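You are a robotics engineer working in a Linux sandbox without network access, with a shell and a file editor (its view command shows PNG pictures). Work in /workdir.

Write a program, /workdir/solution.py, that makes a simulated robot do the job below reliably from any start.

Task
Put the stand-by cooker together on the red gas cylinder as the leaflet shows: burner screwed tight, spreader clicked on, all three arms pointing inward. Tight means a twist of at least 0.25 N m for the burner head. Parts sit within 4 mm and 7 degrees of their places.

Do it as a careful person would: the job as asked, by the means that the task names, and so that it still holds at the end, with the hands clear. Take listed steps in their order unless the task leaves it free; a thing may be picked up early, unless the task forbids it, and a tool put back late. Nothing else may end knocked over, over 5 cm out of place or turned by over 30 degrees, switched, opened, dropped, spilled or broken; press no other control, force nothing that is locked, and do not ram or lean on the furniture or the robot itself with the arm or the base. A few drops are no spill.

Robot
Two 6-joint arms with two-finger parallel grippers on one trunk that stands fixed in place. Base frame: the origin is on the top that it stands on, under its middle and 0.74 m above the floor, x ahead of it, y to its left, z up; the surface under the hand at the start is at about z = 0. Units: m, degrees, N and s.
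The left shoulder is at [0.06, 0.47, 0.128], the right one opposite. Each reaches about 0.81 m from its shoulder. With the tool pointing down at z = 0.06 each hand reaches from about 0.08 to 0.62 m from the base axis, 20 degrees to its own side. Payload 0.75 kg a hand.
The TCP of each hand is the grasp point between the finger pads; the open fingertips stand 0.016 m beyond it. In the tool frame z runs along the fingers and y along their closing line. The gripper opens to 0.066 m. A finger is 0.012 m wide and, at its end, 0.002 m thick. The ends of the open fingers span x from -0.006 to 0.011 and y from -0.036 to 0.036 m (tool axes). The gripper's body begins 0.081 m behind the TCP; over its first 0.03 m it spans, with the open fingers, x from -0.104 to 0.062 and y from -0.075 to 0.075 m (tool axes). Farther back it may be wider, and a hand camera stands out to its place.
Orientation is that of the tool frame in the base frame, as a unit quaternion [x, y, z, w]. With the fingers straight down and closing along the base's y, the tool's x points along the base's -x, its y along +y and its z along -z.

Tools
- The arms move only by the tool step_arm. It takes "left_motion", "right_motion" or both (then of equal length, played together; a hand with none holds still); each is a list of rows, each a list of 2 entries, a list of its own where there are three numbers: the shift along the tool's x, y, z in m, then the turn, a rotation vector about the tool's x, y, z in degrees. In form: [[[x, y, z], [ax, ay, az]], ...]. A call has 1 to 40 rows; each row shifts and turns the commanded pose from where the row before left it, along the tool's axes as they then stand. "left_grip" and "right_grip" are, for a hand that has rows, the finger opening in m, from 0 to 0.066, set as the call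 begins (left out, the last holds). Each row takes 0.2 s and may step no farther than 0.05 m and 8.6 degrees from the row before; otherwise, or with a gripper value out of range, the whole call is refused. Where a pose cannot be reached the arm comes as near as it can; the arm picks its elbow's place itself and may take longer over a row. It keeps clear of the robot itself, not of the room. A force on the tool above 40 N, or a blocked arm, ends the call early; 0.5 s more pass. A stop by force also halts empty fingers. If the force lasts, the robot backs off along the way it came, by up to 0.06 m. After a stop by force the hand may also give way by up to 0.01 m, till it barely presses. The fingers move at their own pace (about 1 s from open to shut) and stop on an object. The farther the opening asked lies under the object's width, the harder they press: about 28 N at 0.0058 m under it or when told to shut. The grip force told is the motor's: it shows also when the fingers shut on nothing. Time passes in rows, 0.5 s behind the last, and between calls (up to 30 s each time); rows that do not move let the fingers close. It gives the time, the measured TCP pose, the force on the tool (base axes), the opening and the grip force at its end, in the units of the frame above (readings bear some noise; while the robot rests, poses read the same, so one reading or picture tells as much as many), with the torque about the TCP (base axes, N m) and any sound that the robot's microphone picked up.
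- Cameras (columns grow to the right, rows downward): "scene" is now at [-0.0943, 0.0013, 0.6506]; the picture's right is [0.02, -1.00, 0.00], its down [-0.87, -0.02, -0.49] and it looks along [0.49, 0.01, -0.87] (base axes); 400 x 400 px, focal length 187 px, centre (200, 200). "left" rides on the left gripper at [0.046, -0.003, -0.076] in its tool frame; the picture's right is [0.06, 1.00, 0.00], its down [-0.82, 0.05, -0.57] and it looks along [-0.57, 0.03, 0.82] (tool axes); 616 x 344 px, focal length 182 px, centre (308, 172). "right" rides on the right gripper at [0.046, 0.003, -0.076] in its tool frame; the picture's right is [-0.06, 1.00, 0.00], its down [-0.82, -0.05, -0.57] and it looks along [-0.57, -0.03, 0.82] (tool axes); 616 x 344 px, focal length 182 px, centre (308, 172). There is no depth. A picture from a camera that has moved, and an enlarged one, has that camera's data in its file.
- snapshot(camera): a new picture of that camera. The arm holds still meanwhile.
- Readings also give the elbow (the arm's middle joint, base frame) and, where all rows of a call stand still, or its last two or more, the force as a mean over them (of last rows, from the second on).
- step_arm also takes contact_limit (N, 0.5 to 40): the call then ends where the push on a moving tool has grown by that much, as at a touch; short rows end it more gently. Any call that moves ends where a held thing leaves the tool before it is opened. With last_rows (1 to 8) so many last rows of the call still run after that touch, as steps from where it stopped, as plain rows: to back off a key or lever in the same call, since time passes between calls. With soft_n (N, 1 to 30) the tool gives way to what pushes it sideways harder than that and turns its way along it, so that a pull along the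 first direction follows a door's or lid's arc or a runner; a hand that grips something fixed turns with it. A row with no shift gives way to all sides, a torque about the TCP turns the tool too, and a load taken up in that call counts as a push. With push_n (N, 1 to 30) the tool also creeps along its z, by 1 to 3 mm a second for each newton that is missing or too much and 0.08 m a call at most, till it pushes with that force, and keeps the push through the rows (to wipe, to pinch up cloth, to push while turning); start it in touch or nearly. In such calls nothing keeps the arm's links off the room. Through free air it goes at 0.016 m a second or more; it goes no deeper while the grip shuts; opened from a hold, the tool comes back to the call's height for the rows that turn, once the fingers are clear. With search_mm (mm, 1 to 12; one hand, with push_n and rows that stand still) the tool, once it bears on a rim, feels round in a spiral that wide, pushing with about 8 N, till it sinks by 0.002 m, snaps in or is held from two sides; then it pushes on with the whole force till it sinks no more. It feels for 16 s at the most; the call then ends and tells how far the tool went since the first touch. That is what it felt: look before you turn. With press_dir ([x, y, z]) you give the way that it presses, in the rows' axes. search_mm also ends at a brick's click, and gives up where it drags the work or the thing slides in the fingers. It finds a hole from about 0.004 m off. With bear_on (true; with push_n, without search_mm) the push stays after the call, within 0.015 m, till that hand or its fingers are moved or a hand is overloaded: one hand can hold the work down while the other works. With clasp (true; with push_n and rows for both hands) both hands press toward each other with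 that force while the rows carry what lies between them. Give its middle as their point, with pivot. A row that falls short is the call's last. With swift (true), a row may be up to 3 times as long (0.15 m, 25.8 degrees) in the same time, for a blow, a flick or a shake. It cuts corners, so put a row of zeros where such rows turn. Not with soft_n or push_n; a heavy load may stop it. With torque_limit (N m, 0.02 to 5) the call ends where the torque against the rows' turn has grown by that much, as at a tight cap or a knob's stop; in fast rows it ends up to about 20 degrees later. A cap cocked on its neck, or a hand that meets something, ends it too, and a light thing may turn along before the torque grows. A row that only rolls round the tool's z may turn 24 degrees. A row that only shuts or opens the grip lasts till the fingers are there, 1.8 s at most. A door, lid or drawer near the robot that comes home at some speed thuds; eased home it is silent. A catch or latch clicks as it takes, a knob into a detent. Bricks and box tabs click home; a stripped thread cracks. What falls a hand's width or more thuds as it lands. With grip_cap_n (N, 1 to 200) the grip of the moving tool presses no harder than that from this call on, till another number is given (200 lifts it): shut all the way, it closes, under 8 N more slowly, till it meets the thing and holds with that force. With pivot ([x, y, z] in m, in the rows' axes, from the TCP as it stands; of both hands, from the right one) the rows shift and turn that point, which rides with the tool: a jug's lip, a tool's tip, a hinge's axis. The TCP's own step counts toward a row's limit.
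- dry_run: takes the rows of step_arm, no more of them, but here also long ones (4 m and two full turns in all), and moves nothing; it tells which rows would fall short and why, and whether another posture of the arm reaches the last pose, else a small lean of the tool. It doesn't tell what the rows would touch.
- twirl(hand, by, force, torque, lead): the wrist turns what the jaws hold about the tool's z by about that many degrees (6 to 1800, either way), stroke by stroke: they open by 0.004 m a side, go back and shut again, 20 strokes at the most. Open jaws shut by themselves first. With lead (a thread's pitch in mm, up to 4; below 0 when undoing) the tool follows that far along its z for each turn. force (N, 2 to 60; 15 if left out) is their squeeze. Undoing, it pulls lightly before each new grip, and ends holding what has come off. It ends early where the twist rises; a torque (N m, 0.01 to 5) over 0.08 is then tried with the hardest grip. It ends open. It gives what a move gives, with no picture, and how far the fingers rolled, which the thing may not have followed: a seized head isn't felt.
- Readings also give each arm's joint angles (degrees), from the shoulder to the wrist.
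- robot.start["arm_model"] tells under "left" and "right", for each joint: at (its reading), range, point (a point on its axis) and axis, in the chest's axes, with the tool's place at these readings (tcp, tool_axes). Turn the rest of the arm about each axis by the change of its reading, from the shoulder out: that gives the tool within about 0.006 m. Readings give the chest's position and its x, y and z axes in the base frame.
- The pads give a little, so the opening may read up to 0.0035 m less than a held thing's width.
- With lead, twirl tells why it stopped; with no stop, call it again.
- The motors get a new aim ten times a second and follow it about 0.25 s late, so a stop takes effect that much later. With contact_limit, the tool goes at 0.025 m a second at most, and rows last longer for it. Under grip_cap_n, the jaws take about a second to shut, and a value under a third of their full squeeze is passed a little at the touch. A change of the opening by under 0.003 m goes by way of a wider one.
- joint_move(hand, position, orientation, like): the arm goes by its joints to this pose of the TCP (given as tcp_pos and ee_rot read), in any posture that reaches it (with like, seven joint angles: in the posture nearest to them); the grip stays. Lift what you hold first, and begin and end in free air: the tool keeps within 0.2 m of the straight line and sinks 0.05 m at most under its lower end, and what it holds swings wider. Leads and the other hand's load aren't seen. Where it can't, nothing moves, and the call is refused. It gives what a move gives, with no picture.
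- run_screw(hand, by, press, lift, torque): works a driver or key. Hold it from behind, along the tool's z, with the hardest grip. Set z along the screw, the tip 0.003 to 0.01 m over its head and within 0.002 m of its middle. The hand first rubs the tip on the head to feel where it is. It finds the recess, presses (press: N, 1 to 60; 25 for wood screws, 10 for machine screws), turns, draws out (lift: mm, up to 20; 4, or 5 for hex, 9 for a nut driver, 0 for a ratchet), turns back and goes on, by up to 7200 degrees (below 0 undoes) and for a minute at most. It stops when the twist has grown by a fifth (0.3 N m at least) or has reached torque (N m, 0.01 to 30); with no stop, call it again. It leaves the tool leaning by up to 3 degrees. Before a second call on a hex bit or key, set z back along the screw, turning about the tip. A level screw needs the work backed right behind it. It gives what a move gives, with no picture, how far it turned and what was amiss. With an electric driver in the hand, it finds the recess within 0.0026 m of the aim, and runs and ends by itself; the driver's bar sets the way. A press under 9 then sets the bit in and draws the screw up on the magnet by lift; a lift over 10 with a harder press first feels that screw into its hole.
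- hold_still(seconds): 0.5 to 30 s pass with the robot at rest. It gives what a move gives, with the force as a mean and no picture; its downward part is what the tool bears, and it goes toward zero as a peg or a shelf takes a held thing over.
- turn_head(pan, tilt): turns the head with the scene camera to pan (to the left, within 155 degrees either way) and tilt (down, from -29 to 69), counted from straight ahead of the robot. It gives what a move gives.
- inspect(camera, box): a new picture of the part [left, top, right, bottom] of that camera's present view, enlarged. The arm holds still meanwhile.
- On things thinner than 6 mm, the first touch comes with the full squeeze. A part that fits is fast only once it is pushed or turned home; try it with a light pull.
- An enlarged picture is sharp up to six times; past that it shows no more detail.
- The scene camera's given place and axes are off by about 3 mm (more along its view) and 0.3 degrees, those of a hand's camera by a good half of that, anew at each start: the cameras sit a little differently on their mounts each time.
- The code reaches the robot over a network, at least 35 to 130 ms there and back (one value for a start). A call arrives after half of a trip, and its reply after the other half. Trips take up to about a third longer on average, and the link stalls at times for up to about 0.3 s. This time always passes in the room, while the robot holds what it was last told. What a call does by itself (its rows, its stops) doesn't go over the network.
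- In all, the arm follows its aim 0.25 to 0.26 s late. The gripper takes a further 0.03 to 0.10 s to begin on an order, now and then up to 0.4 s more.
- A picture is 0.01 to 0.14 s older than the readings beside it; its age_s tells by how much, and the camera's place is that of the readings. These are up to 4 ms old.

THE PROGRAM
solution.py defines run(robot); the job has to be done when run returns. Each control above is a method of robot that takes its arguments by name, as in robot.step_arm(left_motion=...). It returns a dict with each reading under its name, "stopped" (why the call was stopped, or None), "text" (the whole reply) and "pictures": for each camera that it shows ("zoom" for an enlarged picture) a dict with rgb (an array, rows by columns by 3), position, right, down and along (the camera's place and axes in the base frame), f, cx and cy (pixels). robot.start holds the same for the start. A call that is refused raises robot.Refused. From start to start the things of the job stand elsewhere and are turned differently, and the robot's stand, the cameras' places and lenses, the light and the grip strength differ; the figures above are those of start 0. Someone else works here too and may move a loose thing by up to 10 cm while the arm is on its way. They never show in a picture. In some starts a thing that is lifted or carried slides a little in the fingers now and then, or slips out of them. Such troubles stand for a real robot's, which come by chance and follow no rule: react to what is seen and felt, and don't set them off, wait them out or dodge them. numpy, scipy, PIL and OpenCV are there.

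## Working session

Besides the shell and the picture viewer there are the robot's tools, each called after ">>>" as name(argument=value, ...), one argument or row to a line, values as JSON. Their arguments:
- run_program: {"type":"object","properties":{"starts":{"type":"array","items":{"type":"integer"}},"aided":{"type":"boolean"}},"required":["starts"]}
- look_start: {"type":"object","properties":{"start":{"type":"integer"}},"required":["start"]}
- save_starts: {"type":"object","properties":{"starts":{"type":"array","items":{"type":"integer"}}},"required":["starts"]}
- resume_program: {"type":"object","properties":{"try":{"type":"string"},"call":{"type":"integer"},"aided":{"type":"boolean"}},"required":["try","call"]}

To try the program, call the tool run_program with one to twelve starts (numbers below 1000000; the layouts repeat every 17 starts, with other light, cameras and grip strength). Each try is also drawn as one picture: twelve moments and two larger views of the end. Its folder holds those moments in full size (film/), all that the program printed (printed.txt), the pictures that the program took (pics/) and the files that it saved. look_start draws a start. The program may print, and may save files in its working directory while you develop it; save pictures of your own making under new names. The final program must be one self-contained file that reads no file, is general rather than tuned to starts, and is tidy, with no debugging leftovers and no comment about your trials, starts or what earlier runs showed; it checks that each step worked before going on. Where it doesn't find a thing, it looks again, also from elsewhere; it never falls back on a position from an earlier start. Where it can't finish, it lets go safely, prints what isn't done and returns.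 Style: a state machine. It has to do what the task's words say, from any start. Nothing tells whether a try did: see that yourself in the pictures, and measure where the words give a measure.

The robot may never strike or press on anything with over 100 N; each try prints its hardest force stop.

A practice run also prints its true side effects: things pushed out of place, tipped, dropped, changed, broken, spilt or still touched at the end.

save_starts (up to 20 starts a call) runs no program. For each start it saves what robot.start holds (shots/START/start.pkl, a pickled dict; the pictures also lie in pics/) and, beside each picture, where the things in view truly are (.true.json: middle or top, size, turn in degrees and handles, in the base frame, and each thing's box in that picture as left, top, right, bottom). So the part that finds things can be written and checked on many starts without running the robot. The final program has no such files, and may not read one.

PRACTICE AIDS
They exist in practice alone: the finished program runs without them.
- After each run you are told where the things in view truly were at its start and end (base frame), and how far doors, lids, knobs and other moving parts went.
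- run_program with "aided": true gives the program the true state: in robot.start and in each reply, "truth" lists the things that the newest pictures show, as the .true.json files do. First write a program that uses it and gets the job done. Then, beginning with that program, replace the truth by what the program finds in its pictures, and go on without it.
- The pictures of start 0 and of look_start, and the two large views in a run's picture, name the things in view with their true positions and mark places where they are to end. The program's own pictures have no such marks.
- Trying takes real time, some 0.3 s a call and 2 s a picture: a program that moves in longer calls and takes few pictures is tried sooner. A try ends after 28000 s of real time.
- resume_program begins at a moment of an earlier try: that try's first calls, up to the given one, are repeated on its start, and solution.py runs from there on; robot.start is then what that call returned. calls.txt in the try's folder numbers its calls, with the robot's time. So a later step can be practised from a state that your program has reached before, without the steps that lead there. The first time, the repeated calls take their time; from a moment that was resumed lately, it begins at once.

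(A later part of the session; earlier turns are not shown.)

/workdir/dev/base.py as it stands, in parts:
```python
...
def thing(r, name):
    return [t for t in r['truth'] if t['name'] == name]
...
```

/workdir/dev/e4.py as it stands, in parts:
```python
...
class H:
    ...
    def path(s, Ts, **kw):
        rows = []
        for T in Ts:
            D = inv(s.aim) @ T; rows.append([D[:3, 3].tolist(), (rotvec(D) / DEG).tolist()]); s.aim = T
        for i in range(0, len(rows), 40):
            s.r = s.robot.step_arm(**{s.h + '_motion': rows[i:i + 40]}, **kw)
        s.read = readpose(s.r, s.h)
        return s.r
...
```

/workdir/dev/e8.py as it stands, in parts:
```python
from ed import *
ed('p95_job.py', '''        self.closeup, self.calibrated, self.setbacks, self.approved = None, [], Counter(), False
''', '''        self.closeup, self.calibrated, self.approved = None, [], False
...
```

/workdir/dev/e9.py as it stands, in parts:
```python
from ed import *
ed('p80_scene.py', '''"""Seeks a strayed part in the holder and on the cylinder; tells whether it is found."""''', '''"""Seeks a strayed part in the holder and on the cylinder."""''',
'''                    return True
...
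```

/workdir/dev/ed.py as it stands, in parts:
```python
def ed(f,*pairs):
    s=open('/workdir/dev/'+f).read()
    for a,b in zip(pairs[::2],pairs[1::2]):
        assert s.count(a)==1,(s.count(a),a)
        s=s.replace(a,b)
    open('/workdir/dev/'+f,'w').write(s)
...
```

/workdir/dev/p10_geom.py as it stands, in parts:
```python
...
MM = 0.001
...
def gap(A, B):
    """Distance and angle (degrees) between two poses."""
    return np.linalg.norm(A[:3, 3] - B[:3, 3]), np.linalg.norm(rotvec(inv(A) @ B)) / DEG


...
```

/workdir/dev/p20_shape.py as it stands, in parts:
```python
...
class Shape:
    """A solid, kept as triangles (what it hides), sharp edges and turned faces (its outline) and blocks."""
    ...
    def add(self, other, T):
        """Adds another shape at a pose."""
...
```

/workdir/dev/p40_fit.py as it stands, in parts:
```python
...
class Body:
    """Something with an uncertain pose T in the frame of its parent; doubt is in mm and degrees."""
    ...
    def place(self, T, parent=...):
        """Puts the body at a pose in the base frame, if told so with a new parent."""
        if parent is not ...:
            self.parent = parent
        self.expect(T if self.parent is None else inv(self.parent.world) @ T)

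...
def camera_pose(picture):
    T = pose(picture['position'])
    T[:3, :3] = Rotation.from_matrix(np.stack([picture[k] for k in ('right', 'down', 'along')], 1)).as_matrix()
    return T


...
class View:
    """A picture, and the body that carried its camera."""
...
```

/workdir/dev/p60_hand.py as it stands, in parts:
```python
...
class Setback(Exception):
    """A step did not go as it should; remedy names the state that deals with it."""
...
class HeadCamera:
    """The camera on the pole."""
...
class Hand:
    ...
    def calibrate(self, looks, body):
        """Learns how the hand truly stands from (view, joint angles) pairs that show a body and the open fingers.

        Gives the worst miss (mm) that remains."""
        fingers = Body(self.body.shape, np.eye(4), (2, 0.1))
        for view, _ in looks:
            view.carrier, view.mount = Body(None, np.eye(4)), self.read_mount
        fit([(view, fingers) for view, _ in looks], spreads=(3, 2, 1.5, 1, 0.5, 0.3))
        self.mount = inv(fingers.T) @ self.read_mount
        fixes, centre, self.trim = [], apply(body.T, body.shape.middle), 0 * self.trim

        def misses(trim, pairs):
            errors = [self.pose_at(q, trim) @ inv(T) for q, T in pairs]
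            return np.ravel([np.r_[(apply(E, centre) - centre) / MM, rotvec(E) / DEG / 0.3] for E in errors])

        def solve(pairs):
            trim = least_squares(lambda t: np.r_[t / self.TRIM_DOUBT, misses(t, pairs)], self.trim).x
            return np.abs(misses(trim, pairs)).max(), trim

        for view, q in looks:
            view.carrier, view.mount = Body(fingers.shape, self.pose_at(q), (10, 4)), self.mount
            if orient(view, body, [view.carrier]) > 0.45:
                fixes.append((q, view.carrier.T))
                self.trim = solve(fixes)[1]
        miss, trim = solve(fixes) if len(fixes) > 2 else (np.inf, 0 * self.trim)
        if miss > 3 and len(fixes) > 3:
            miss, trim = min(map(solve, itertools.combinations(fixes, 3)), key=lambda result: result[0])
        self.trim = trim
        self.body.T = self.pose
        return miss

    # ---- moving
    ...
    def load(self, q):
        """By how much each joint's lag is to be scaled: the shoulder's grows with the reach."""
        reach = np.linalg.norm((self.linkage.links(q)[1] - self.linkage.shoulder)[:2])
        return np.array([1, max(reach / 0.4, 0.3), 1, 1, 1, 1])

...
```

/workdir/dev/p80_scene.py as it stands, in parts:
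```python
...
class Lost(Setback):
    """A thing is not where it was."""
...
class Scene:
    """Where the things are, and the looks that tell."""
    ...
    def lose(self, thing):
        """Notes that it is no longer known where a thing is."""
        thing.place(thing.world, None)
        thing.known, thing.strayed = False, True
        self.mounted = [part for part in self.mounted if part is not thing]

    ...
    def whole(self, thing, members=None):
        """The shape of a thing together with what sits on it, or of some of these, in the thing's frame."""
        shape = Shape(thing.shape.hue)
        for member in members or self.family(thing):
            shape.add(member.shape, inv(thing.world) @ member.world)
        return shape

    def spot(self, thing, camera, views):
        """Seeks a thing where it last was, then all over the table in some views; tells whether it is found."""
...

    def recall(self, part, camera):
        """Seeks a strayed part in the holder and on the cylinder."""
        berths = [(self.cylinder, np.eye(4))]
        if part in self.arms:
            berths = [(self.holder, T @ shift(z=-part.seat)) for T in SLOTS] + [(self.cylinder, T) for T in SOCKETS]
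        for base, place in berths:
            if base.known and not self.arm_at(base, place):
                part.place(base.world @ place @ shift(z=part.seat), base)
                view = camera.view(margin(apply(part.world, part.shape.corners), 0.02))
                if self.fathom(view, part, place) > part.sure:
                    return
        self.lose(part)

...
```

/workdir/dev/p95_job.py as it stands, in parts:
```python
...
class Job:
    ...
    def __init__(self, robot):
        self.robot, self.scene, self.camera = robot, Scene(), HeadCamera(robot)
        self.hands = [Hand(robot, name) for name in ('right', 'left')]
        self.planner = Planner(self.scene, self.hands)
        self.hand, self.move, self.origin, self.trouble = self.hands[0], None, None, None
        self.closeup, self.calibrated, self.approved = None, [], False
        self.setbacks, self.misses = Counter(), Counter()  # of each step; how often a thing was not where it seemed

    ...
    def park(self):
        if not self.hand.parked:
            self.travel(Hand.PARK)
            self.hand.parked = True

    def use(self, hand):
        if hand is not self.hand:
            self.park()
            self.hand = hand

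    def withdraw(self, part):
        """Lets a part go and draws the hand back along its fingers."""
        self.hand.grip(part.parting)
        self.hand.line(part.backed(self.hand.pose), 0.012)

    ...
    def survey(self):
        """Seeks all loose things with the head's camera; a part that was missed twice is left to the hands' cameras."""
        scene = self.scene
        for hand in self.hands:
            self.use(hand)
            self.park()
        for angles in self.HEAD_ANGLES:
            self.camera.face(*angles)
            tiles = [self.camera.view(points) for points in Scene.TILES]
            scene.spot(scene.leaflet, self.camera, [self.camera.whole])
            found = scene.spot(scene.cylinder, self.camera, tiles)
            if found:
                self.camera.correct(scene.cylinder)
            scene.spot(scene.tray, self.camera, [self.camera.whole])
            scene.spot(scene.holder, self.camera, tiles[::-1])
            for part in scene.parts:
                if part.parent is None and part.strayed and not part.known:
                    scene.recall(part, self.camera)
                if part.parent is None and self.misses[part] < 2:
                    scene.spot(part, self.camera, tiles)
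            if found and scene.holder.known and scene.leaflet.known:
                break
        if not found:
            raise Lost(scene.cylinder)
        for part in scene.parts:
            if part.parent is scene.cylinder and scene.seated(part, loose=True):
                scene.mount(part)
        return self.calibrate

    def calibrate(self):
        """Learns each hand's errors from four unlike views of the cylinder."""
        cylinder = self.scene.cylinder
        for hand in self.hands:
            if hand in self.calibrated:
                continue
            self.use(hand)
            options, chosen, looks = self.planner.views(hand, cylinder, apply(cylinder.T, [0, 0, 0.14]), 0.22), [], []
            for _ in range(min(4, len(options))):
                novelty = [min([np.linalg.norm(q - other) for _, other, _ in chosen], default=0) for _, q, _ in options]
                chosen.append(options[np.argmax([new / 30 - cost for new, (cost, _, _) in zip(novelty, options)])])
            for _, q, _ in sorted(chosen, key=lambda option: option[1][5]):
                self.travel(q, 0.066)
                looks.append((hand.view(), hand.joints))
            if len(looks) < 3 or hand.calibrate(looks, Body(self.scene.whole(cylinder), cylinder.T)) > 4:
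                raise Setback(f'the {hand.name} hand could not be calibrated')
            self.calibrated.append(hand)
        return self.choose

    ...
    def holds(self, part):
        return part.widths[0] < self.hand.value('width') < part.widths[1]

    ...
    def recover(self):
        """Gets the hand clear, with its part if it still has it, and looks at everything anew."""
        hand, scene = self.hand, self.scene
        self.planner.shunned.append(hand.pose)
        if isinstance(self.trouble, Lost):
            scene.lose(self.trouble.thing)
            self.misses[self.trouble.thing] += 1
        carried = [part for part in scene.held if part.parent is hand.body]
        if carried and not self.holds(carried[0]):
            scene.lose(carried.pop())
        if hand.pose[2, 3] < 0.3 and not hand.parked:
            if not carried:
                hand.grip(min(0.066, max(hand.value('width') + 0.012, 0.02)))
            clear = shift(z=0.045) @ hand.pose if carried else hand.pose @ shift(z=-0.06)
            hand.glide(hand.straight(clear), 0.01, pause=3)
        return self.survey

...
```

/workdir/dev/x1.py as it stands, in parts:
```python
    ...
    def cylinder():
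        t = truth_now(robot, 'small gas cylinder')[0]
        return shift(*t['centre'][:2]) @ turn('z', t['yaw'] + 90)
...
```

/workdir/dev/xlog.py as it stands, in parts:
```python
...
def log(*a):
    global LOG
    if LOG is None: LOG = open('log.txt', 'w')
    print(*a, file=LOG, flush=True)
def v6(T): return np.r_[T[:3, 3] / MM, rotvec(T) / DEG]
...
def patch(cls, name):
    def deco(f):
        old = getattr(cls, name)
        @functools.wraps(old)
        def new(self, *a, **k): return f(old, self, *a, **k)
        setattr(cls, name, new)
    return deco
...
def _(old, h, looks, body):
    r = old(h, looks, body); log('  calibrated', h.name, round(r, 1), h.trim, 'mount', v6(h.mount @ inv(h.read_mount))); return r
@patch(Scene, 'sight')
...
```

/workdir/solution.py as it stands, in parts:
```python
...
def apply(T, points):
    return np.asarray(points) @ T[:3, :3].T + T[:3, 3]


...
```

```bash
cd /workdir/dev; cat ed.py; cat build.sh; cat xpat.py; cat > /tmp/e1.py <<'E'
import sys; sys.path.insert(0,'/workdir/dev')
from ed import *
ed('p60_hand.py',
'''        Gives the worst miss (mm) that remains."""
''','''        Tells whether the views agree on it."""
''',
'''        miss, trim = solve(fixes) if len(fixes) > 2 else (np.inf, 0 * self.trim)
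''','''        miss, trim = solve(fixes) if len(fixes) > 2 else (np.inf, None)
''',
'''        self.trim = trim
        self.body.T = self.pose
        return miss
''','''        self.trim = trim if miss <= 4 else 0 * self.trim
        self.body.T = self.pose
        return miss <= 4
''')
ed('p80_scene.py',
'''    def recall(self, part, camera):
''','''    def stayed(self, thing, camera):
        """Whether a thing still stands where that camera found it."""
        before = thing.T
        still = self.spot(thing, camera, []) and np.less(gap(before, thing.T), (6 * MM, 6)).all()
        thing.place(before)
        return still

    def recall(self, part, camera):
''')
ed('p95_job.py',
'''        self.closeup, self.calibrated, self.approved = None, [], False
''','''        self.closeup, self.calibrated, self.approved = None, set(), False
''',
'''        """Learns each hand's errors from four unlike views of the cylinder."""
''','''        """Learns each hand's errors from four unlike views of the cylinder, which must not be moved meanwhile."""
''',
'''            if len(looks) < 3 or hand.calibrate(looks, Body(self.scene.whole(cylinder), cylinder.T)) > 4:
                raise Setback(f'the {hand.name} hand could not be calibrated')
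            self.calibrated.append(hand)
''','''            self.park()
            if not self.scene.stayed(cylinder, self.camera):
                raise Lost(cylinder)
            if len(looks) < 3 or not hand.calibrate(looks, Body(self.scene.whole(cylinder), cylinder.T)):
                raise Setback(f'the {hand.name} hand could not be calibrated')
            self.calibrated.add(hand)
''',
'''        """Gets the hand clear, with its part if it still has it, and looks at everything anew."""
        hand, scene = self.hand, self.scene
        self.planner.shunned.append(hand.pose)
        if isinstance(self.trouble, Lost):
            scene.lose(self.trouble.thing)
            self.misses[self.trouble.thing] += 1
        carried = [part for part in scene.held if part.parent is hand.body]
        if carried and not self.holds(carried[0]):
            scene.lose(carried.pop())
''','''        """Gets the hand clear, with its part if it still has it, and looks at everything anew.

        An empty hand that keeps missing the cylinder or the holder is calibrated again."""
        hand, scene, lost = self.hand, self.scene, isinstance(self.trouble, Lost) and self.trouble.thing
        self.planner.shunned.append(hand.pose)
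        if lost:
            scene.lose(lost)
            self.misses[lost] += 1
        carried = [part for part in scene.held if part.parent is hand.body]
        if carried and not self.holds(carried[0]):
            scene.lose(carried.pop())
        if lost in (scene.cylinder, scene.holder) and self.misses[lost] >= 3 and not carried:
            self.calibrated.discard(hand)
            self.misses[lost] = 0
''')
E
python3 /tmp/e1.py; grep -n "class Body" -A48 p20_shape.py; grep -n "def gap" -A6 p10_geom.py; grep -n "def sweep" -A50 p40_fit.py
```

```text
def ed(f,*pairs):
    s=open('/workdir/dev/'+f).read()
    for a,b in zip(pairs[::2],pairs[1::2]):
        assert s.count(a)==1,(s.count(a),a)
        s=s.replace(a,b)
    open('/workdir/dev/'+f,'w').write(s)
def cut(f,a,b,new):
    s=open('/workdir/dev/'+f).read(); assert s.count(a)==1,(s.count(a),a)
    i=s.index(a); j=s.index(b,i+len(a)) if b else len(s)
    open('/workdir/dev/'+f,'w').write(s[:i]+new+s[j:])
#!/bin/bash
cd /workdir; python3 - "$@" <<'P'
import glob, re, sys, ast
s = ''.join(open(f).read().rstrip('\n') + '\n\n\n' for f in sorted(glob.glob('dev/p[0-9]*_*.py')) + sys.argv[1:])
s = re.sub(r'\n{4,}', '\n\n\n', s).rstrip('\n') + '\n'
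ast.parse(s); open('solution.py', 'w').write(s)
P
Job.PATIENCE = 5
Job.screw = lambda job: None
@patch(Planner, 'nudging')
def _(old, p, part):
    r = old(p, part); log('  NUDGING', r[0].name, v6(part.T), v6(r[1]), v6(r[2])); return r
87:def gap(A, B):
88-    """Distance and angle (degrees) between two poses."""
89-    return np.linalg.norm(A[:3, 3] - B[:3, 3]), np.linalg.norm(rotvec(inv(A) @ B)) / DEG
90-
91-
92-def between(A, B, share):
93-    T = A @ pose(rotvec=rotvec(inv(A) @ B) * share)
275:def sweep(view, shape, poses, shifts, step, doubt, others=(), count=6, level=False):
276-    """Tries a shape at some poses, each shifted by each of the shifts (a step apart).
277-
278-    Gives the best few as (likeness, fitted body), the best first.
279-    With level, the doubt's mm are along the base's axes."""
280-    local = apply(inv(view.camera) @ pose(apply(poses[0], shape.middle)), shifts)
281-    wide = np.ptp(shifts, axis=0).max() > 0.2
282-    if wide:
283-        seen = view.shows(local, others, -10)
284-        shifts, local = shifts[seen], local[seen]
285-    if not len(shifts):
286-        return []
287-    depth = max(np.median(local[:, 2]), 0.06)
288-    sieve = Sieve(view, step * view.f / depth)
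289-    scores = np.zeros((len(poses), len(shifts)))
290-    cells = np.round(wide * (shifts - shifts.mean(0)) / (0.4 * depth))
291-    cells = np.unique(cells, axis=0, return_inverse=True)[1].ravel()
292-    for cell in range(cells.max() + 1):
293-        middle = shifts[cells == cell].mean(0)
294-        for k, T in enumerate(poses):
295-            rows = view.outline(Body(shape, pose(middle) @ T), () if wide else others, -400 if wide else -40)
296-            if len(rows) > 10:
297-                scores[k, cells == cell] = sieve.scores(pose(middle) @ T, rows, shifts[cells == cell] - middle)
298-    if shape.hue and wide:
299-        tint = cv2.GaussianBlur(sieve.view.tint(shape.hue), (0, 0), 0.01 * sieve.view.f / depth)
300-        scores *= 0.4 + sample(tint, sieve.view.pixels(local))[:, 0]
301-    k, i = np.unravel_index(np.argsort(-scores, axis=None)[:4000], scores.shape)
302-    tips = shape.middle + np.diag(shape.corners.max(0) - shape.middle)
303-    marks = np.array([apply(T, tips) for T in poses])[k] + shifts[i, None]
304-    results = []
305-    for j in leaders(scores[k, i], marks.reshape(len(k), -1), 5 * step, count):
306-        T = pose(shifts[i[j]]) @ poses[k[j]]
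307-        body = Body(shape, T, (np.sqrt(np.square(doubt[0]) @ T[:3, :3] ** 2), doubt[1]) if level else doubt)
308-        fit([(view, body)], others, (0.7 * step / MM, 0.4 * step / MM, 0.2 * step / MM))
309-        results.append((view.likeness(body, others), body))
310-    return sorted(results, key=lambda result: -result[0])
311-
312-
313-def orient(view, body, others=(), reach=8.0):
314-    """Finds how a hand's camera is truly turned, to within reach degrees, from a body that it sees."""
315-    hand, C, rows = view.carrier, view.camera, view.outline(body, others)
316-    if len(rows) < 20:
317-        return 0.0
318-    sight = C @ aligning(UP, apply(inv(C) @ body.world, rows[:, :3].mean(0)))
319-    swings = grid((reach, 0.8), (reach, 0.8), (0.6 * reach, 1.6))
320-    turned = [sight @ pose(rotvec=swing * DEG) @ inv(sight) for swing in swings]
321-    sieve = Sieve(view, 0.8 * DEG * view.f)
322-    scores = [sieve.scores(T @ body.world, rows, np.zeros((1, 3)))[0] for T in turned]
323-    start, doubt, body.doubt, results = hand.T, body.doubt, None, []
324-    for i in leaders(scores, swings * [1, 1, 0.5], 1.6, 4):
325-        hand.T = inv(turned[i]) @ start
```

```bash
cd /workdir/dev; cat > xres.py <<'E'
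RESUME = lambda t: ('shield', 'head', 'spreader')
E
cat > xpat.py <<'E'
SPOILT = []
@patch(Hand, 'calibrate')
def _(old, h, looks, body):
    r = old(h, looks, body)
    if h.name == 'right' and not SPOILT:
        SPOILT.append(1); h.trim[9:11] += (38, -44); h.body.T = h.pose; log('  SPOILT')
    return r
@patch(Scene, 'stayed')
def _(old, sc, thing, camera):
    log('  before', v6(thing.T)); r = old(sc, thing, camera); log('  STAYED', r); return r
E
sed -i "s/log('  calibrated', h.name, round(r, 1)/log('  calibrated', h.name, r/" xlog.py
cat > t_stay.py <<'E'
from snap import *
import json,glob,time
class Cam:
    def __init__(s,whole,pic):
        s.body=Body(Shape(),np.eye(4)); s.pic=pic; s.whole=View(whole,s.body,camera_pose(whole))
    def view(s,points): return View(s.pic,s.body,camera_pose(s.pic))
    correct=HeadCamera.correct
P='/workdir/runs/050_start368/pics/'
sc=Scene(); cam=Cam(load(P+'007_scene'),load(P+'011_zoom'))
tiles=[View(p,cam.body,camera_pose(p)) for p in (load(P+'008_zoom'),load(P+'009_zoom'))]
print(sc.spot(sc.cylinder,cam,tiles),v6(sc.cylinder.T)); cam.correct(sc.cylinder); print(v6(sc.cylinder.T))
for f in '011_zoom 008_zoom 049_zoom 052_zoom 053_zoom'.split():
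    cam.pic=load(P+f); t=time.time(); T=sc.cylinder.T; r=sc.stayed(sc.cylinder,cam)
    ok=sc.spot(sc.cylinder,cam,[]); print(f,r,ok,v6(sc.cylinder.T),round(time.time()-t,1)); sc.cylinder.place(T)
E
python3 t_stay.py; ./build.sh dev/xlog.py dev/xres.py dev/xpat.py
```

```text
True [301.8 108.3  -5.5  -0.3  -0.    1. ]
[298.  107.8   0.   -0.3  -0.    1. ]
011_zoom True True [298.  107.8  -0.1  -0.3  -0.    1. ] 1.8
008_zoom True True [299.9 108.6  -2.3  -0.1  -0.2   0.8] 2.7
049_zoom False False [298.  107.8   0.   -0.3  -0.    1. ] 2.7
052_zoom False False [298.  107.8   0.   -0.3  -0.    1. ] 1.7
053_zoom False False [298.  107.8   0.   -0.3  -0.    1. ] 1.8
```

>>> resume_program(
  try="050_start368",
  call=286,
)

```text
start 368: the program ran to its end; ended at 1323 s after 315 calls; force stops 0; side effects: none; picture: runs/052_start368/film.png
truly, at the start (base frame, m): small gas cylinder middle [0.299, 0.106, 0.089], turned -89.0 degrees; wind shield middle [0.187, 0.292, 0.017], turned -147.0 degrees; pot support arm middle [0.255, -0.118, 0.073], turned -92.0 degrees; pot support arm middle [0.31, -0.12, 0.073], turned -92.0 degrees; pot support arm middle [0.365, -0.121, 0.073], turned -92.0 degrees; burner head middle [0.451, -0.051, 0.032], turned 121.0 degrees; flame spreader middle [0.448, 0.128, 0.006], turned -14.0 degrees; arm holder middle [0.31, -0.124, 0.026], turned -92.0 degrees; fresh quail egg middle [0.3, -0.255, 0.023], turned 139.0 degrees; fresh quail egg middle [0.25, -0.255, 0.023], turned 127.0 degrees; burner board middle [0.43, 0.252, 0.011], turned -90.0 degrees; fresh quail egg middle [0.25, -0.305, 0.023], turned 49.0 degrees; fresh quail egg middle [0.3, -0.305, 0.023], turned -177.0 degrees; pulp egg holder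 middle [0.275, -0.305, 0.007], turned -90.0 degrees; fresh quail egg middle [0.25, -0.355, 0.023], turned 5.0 degrees; fresh quail egg middle [0.3, -0.355, 0.023], turned -147.0 degrees
truly, at the end (base frame, m): small gas cylinder middle [0.261, 0.15, 0.089], turned -88.0 degrees; wind shield middle [0.261, 0.151, 0.175], turned 156.0 degrees; pot support arm middle [0.233, 0.197, 0.185], turned 122.0 degrees; pot support arm middle [0.316, 0.152, 0.185], turned 2.0 degrees; pot support arm middle [0.236, 0.103, 0.185], turned -118.0 degrees; burner head middle [0.261, 0.15, 0.192], turned 61.0 degrees; flame spreader middle [0.261, 0.15, 0.223], turned -30.0 degrees; fresh quail egg middle [0.25, -0.355, 0.023], turned 5.0 degrees; fresh quail egg middle [0.3, -0.355, 0.023], turned -147.0 degrees; fresh quail egg middle [0.25, -0.305, 0.023], turned 49.0 degrees; egg rack base middle [0.34, -0.51, 0.016], turned -90.0 degrees; fresh quail egg middle [0.3, -0.305, 0.023], turned -177.0 degrees; pulp egg holder middle [0.275, -0.305, 0.007], turned -90.0 degrees; fresh quail egg middle [0.25, -0.255, 0.023], turned 127.0 degrees; napkin middle [0.421, 0.456, 0.017], its own corners [[0.494, 0.546, 0.005], [0.332, 0.553, 0.005], [0.328, 0.358, 0.005], [0.52, 0.359, 0.031]], 43% lying open; fresh quail egg middle [0.3, -0.255, 0.023], turned 139.0 degrees
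pick: the arm holder is not where it was
pick: the arm holder is not where it was
pick: the arm holder is not where it was
The cooker is put together.
```

```bash
cd /workdir; grep -E "^==|!!|STAYED|before|calibrated|SPOILT|spot cyl|END" runs/052_start368/log.txt | cut -c1-200 | head -90
```

```text
== survey #2 t=666 real=0
  spot cylinder True [263.  152.7  -4.6  -0.3   0.1   1.6]
== calibrate #14 t=671 real=41
  before [259.9 152.3   0.   -0.3   0.1   1.6]
  spot cylinder True [259.9 152.3   0.   -0.3   0.1   1.6]
  STAYED True
  calibrated right True [ 0.8  0.4  0.4 -3.8 -1.8 -4.3 -0.1  0.1 -1.5 -9.1  4.3  0.4] mount [ 1.4 -2.5 -2.   0.1  0.1  0.1]
  SPOILT
  before [259.9 152.3   0.   -0.3   0.1   1.6]
  spot cylinder True [259.9 152.3   0.   -0.3   0.1   1.6]
  STAYED True
  calibrated left True [ 0.9 -0.3  0.  -2.1  1.3 -1.8  0.6 -0.2 -0.8  4.5  1.8  0.2] mount [ 0.3 -0.7 -1.8  0.1  0.  -0. ]
== choose #34 t=759 real=115
== pick #34 t=759 real=116 right pot support arm grasp[  0.   0.  72.   0. 140.   0.] place[-37.5 -65.    0.    0.    0.   60. ]
!! pick Lost('the arm holder is not where it was')
== recover #36 t=783 real=128
== survey #38 t=789 real=132
  spot cylinder True [263.1 152.8  -4.8  -0.3   0.1   1.5]
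== calibrate #47 t=793 real=157
== choose #47 t=793 real=157
== pick #47 t=793 real=158 right pot support arm grasp[  0.   0.  72.   0. 140.   0.] place[-37.5 -65.    0.    0.    0.   60. ]
!! pick Lost('the arm holder is not where it was')
== recover #49 t=816 real=164
== survey #51 t=821 real=168
  spot cylinder True [263.1 152.7  -4.7  -0.3   0.1   1.6]
== calibrate #60 t=825 real=191
== choose #60 t=825 real=191
== pick #60 t=825 real=193 right pot support arm grasp[  0.   0.  72.   0. 140.   0.] place[-37.5 -65.    0.    0.    0.   60. ]
!! pick Lost('the arm holder is not where it was')
== recover #62 t=847 real=200
== survey #64 t=852 real=203
  spot cylinder True [263.1 152.7  -4.8  -0.4   0.2   1.5]
== calibrate #73 t=856 real=231
  before [259.8 152.3   0.   -0.4   0.2   1.5]
  spot cylinder True [259.8 152.3   0.2  -0.3   0.1   1.6]
  STAYED True
  calibrated right True [  0.1   0.4   0.6  -3.2  -1.8  -5.2  -0.   -0.3  -2.7 -16.4   7.5   1.1] mount [ 1.2 -2.5 -1.5  0.1  0.1  0. ]
== choose #83 t=891 real=266
== pick #83 t=891 real=268 right pot support arm grasp[  0.   0.  72.   0. 150.   0.] place[-37.5 -65.    0.    0.    0.   60. ]
== lift #91 t=930 real=288
== carry #97 t=946 real=315
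== mate #101 t=959 real=332 right pot support arm grasp[  0.   0.  72.   0. 150.   0.] place[-37.5 -65.    0.    0.    0.   60. ]
== lower #123 t=988 real=358
== release #129 t=994 real=367
== check #131 t=999 real=370
== choose #133 t=999 real=380
== pick #133 t=999 real=381 left pot support arm grasp[  0.   0.  60.   0. 180.   0.] place[-37.5  65.    0.    0.    0.  -60. ]
== lift #142 t=1031 real=400
== carry #148 t=1045 real=425
== mate #152 t=1060 real=442 left pot support arm grasp[  0.   0.  60.   0. 180.   0.] place[-37.5  65.    0.    0.    0.  -60. ]
== lower #162 t=1073 real=455
== release #168 t=1079 real=464
== check #170 t=1084 real=467
== choose #172 t=1084 real=475
== pick #172 t=1084 real=476 right pot support arm grasp[  0.   0.  66.   0. 150.   0.] place[-37.5 -65.    0.    0.    0.   60. ]
== lift #184 t=1112 real=491
== carry #190 t=1128 real=517
== mate #194 t=1140 real=531 right pot support arm grasp[  0.   0.  66.   0. 150.   0.] place[-37.5 -65.    0.    0.    0.   60. ]
== lower #232 t=1188 real=574
== release #238 t=1194 real=584
== check #240 t=1199 real=587
== choose #242 t=1199 real=596
== pick #242 t=1199 real=596 right pot support arm grasp[ -0.   11.7  59.7  88.   88.  -55. ] place[ 75.   0.   0.   0.   0. 180.]
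== lift #252 t=1222 real=608
== carry #258 t=1235 real=631
== mate #262 t=1251 real=651 right pot support arm grasp[ -0.   11.7  59.7  88.   88.  -55. ] place[ 75.   0.   0.   0.   0. 180.]
== lower #292 t=1289 real=693
== release #304 t=1301 real=712
== check #306 t=1306 real=715
== choose #308 t=1306 real=724
== finish #308 t=1306 real=724
  spot cylinder True [264.6 152.6 -10.6  -1.    1.1   1.4]
END [] {'arm 1 in its socket': 3} real=737 calls=315
```

View /workdir/runs/052_start368/film.png

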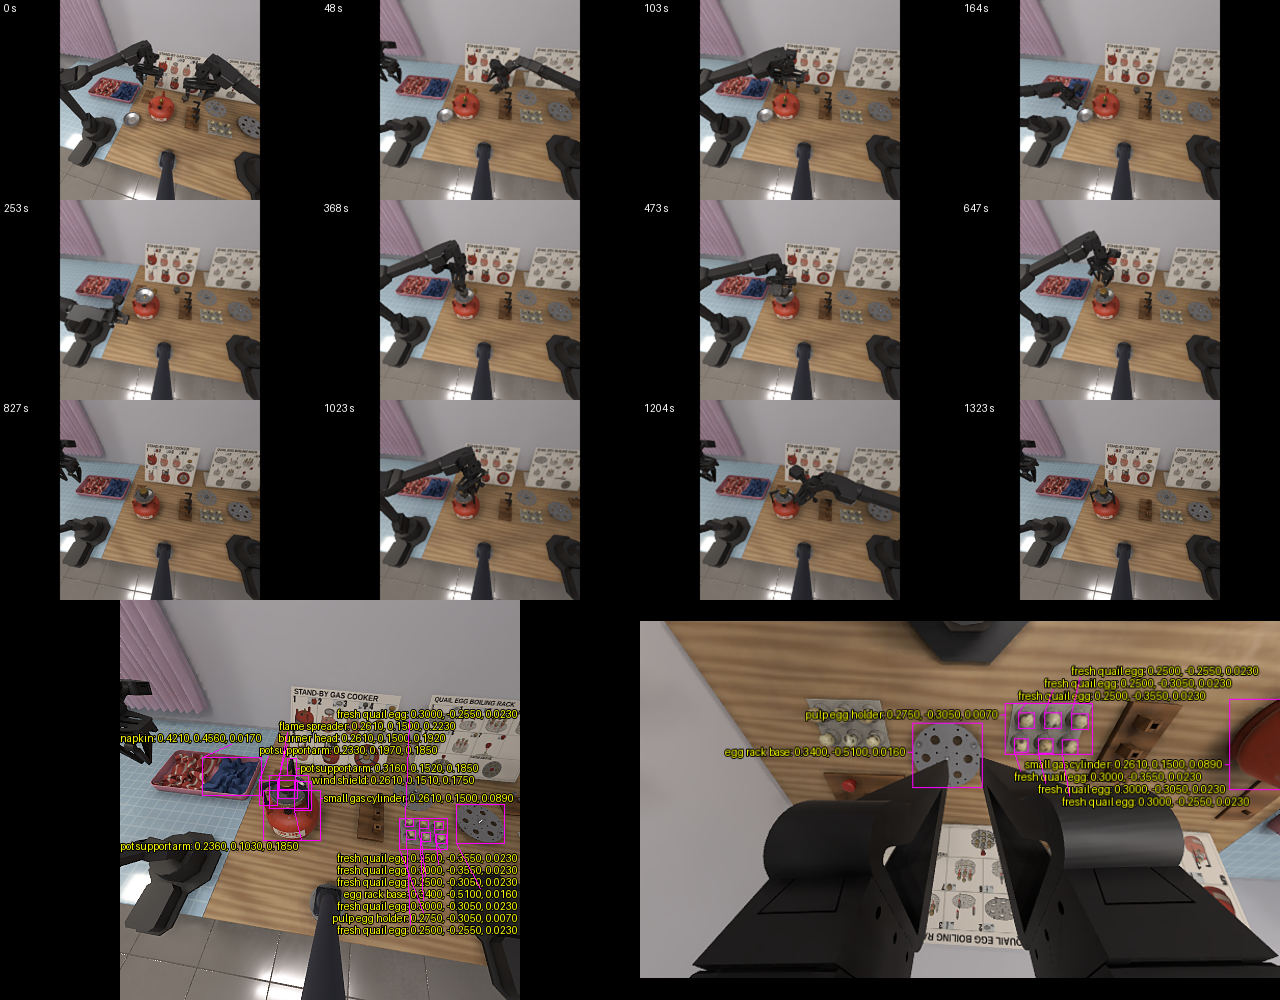

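```bash
cd /workdir/dev; cat > /tmp/e2.py <<'E'
import sys; sys.path.insert(0,'/workdir/dev')
from ed import *
ed('p60_hand.py',
'''        fixes, centre, self.trim = [], apply(body.T, body.shape.middle), 0 * self.trim
''','''        fixes, centre = [], apply(body.T, body.shape.middle)
''',
'''else 0 * self.trim
''','''else np.zeros(12)
''')
ed('p95_job.py',
'''            self.use(hand)
            options, chosen, looks =''','''            self.use(hand)
            hand.trim = np.zeros(12)
            options, chosen, looks =''')
E
python3 /tmp/e2.py; ./build.sh; cd ..; diff dev/old/clean_after049.py solution.py; awk 'length>120' solution.py | wc -l; grep -nE "open\(|pickle|log\(|truth|RESUME" solution.py; python3 -c "import solution"; python3 -m pyflakes solution.py 2>&1 | head; mkdir -p dev/old/r053; cp dev/p[0-9]*_*.py dev/old/r053/; cp solution.py dev/old/clean_r053.py
```

```text
881c881
<         Gives the worst miss (mm) that remains."""
---
>         Tells whether the views agree on it."""
887c887
<         fixes, centre, self.trim = [], apply(body.T, body.shape.middle), 0 * self.trim
---
>         fixes, centre = [], apply(body.T, body.shape.middle)
902c902
<         miss, trim = solve(fixes) if len(fixes) > 2 else (np.inf, 0 * self.trim)
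---
>         miss, trim = solve(fixes) if len(fixes) > 2 else (np.inf, None)
905c905
<         self.trim = trim
---
>         self.trim = trim if miss <= 4 else np.zeros(12)
907c907
<         return miss
---
>         return miss <= 4
1453a1454,1460
>     def stayed(self, thing, camera):
>         """Whether a thing still stands where that camera found it."""
>         before = thing.T
>         still = self.spot(thing, camera, []) and np.less(gap(before, thing.T), (6 * MM, 6)).all()
>         thing.place(before)
>         return still
> 
1823c1830
<         self.closeup, self.calibrated, self.approved = None, [], False
---
>         self.closeup, self.calibrated, self.approved = None, set(), False
1924c1931
<         """Learns each hand's errors from four unlike views of the cylinder."""
---
>         """Learns each hand's errors from four unlike views of the cylinder, which must not be moved meanwhile."""
1929a1937
>             hand.trim = np.zeros(12)
1937c1945,1948
<             if len(looks) < 3 or hand.calibrate(looks, Body(self.scene.whole(cylinder), cylinder.T)) > 4:
---
>             self.park()
>             if not self.scene.stayed(cylinder, self.camera):
>                 raise Lost(cylinder)
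>             if len(looks) < 3 or not hand.calibrate(looks, Body(self.scene.whole(cylinder), cylinder.T)):
1939c1950
<             self.calibrated.append(hand)
---
>             self.calibrated.add(hand)
2317,2318c2328,2331
<         """Gets the hand clear, with its part if it still has it, and looks at everything anew."""
<         hand, scene = self.hand, self.scene
---
>         """Gets the hand clear, with its part if it still has it, and looks at everything anew.
> 
>         An empty hand that keeps missing the cylinder or the holder is calibrated again."""
>         hand, scene, lost = self.hand, self.scene, isinstance(self.trouble, Lost) and self.trouble.thing
2320,2322c2333,2335
<         if isinstance(self.trouble, Lost):
<             scene.lose(self.trouble.thing)
<             self.misses[self.trouble.thing] += 1
---
>         if lost:
>             scene.lose(lost)
>             self.misses[lost] += 1
2325a2339,2341
>         if lost in (scene.cylinder, scene.holder) and self.misses[lost] >= 3 and not carried:
>             self.calibrated.discard(hand)
>             self.misses[lost] = 0
0
102:# Hues, as the ranges of log(red / green) and log(green / blue).
515:            red, green, blue = np.moveaxis(np.log(cv2.GaussianBlur(self.rgb, (0, 0), 1).astype(np.float32) + 8), 2, 0)
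python3.13: No module named pyflakes
```

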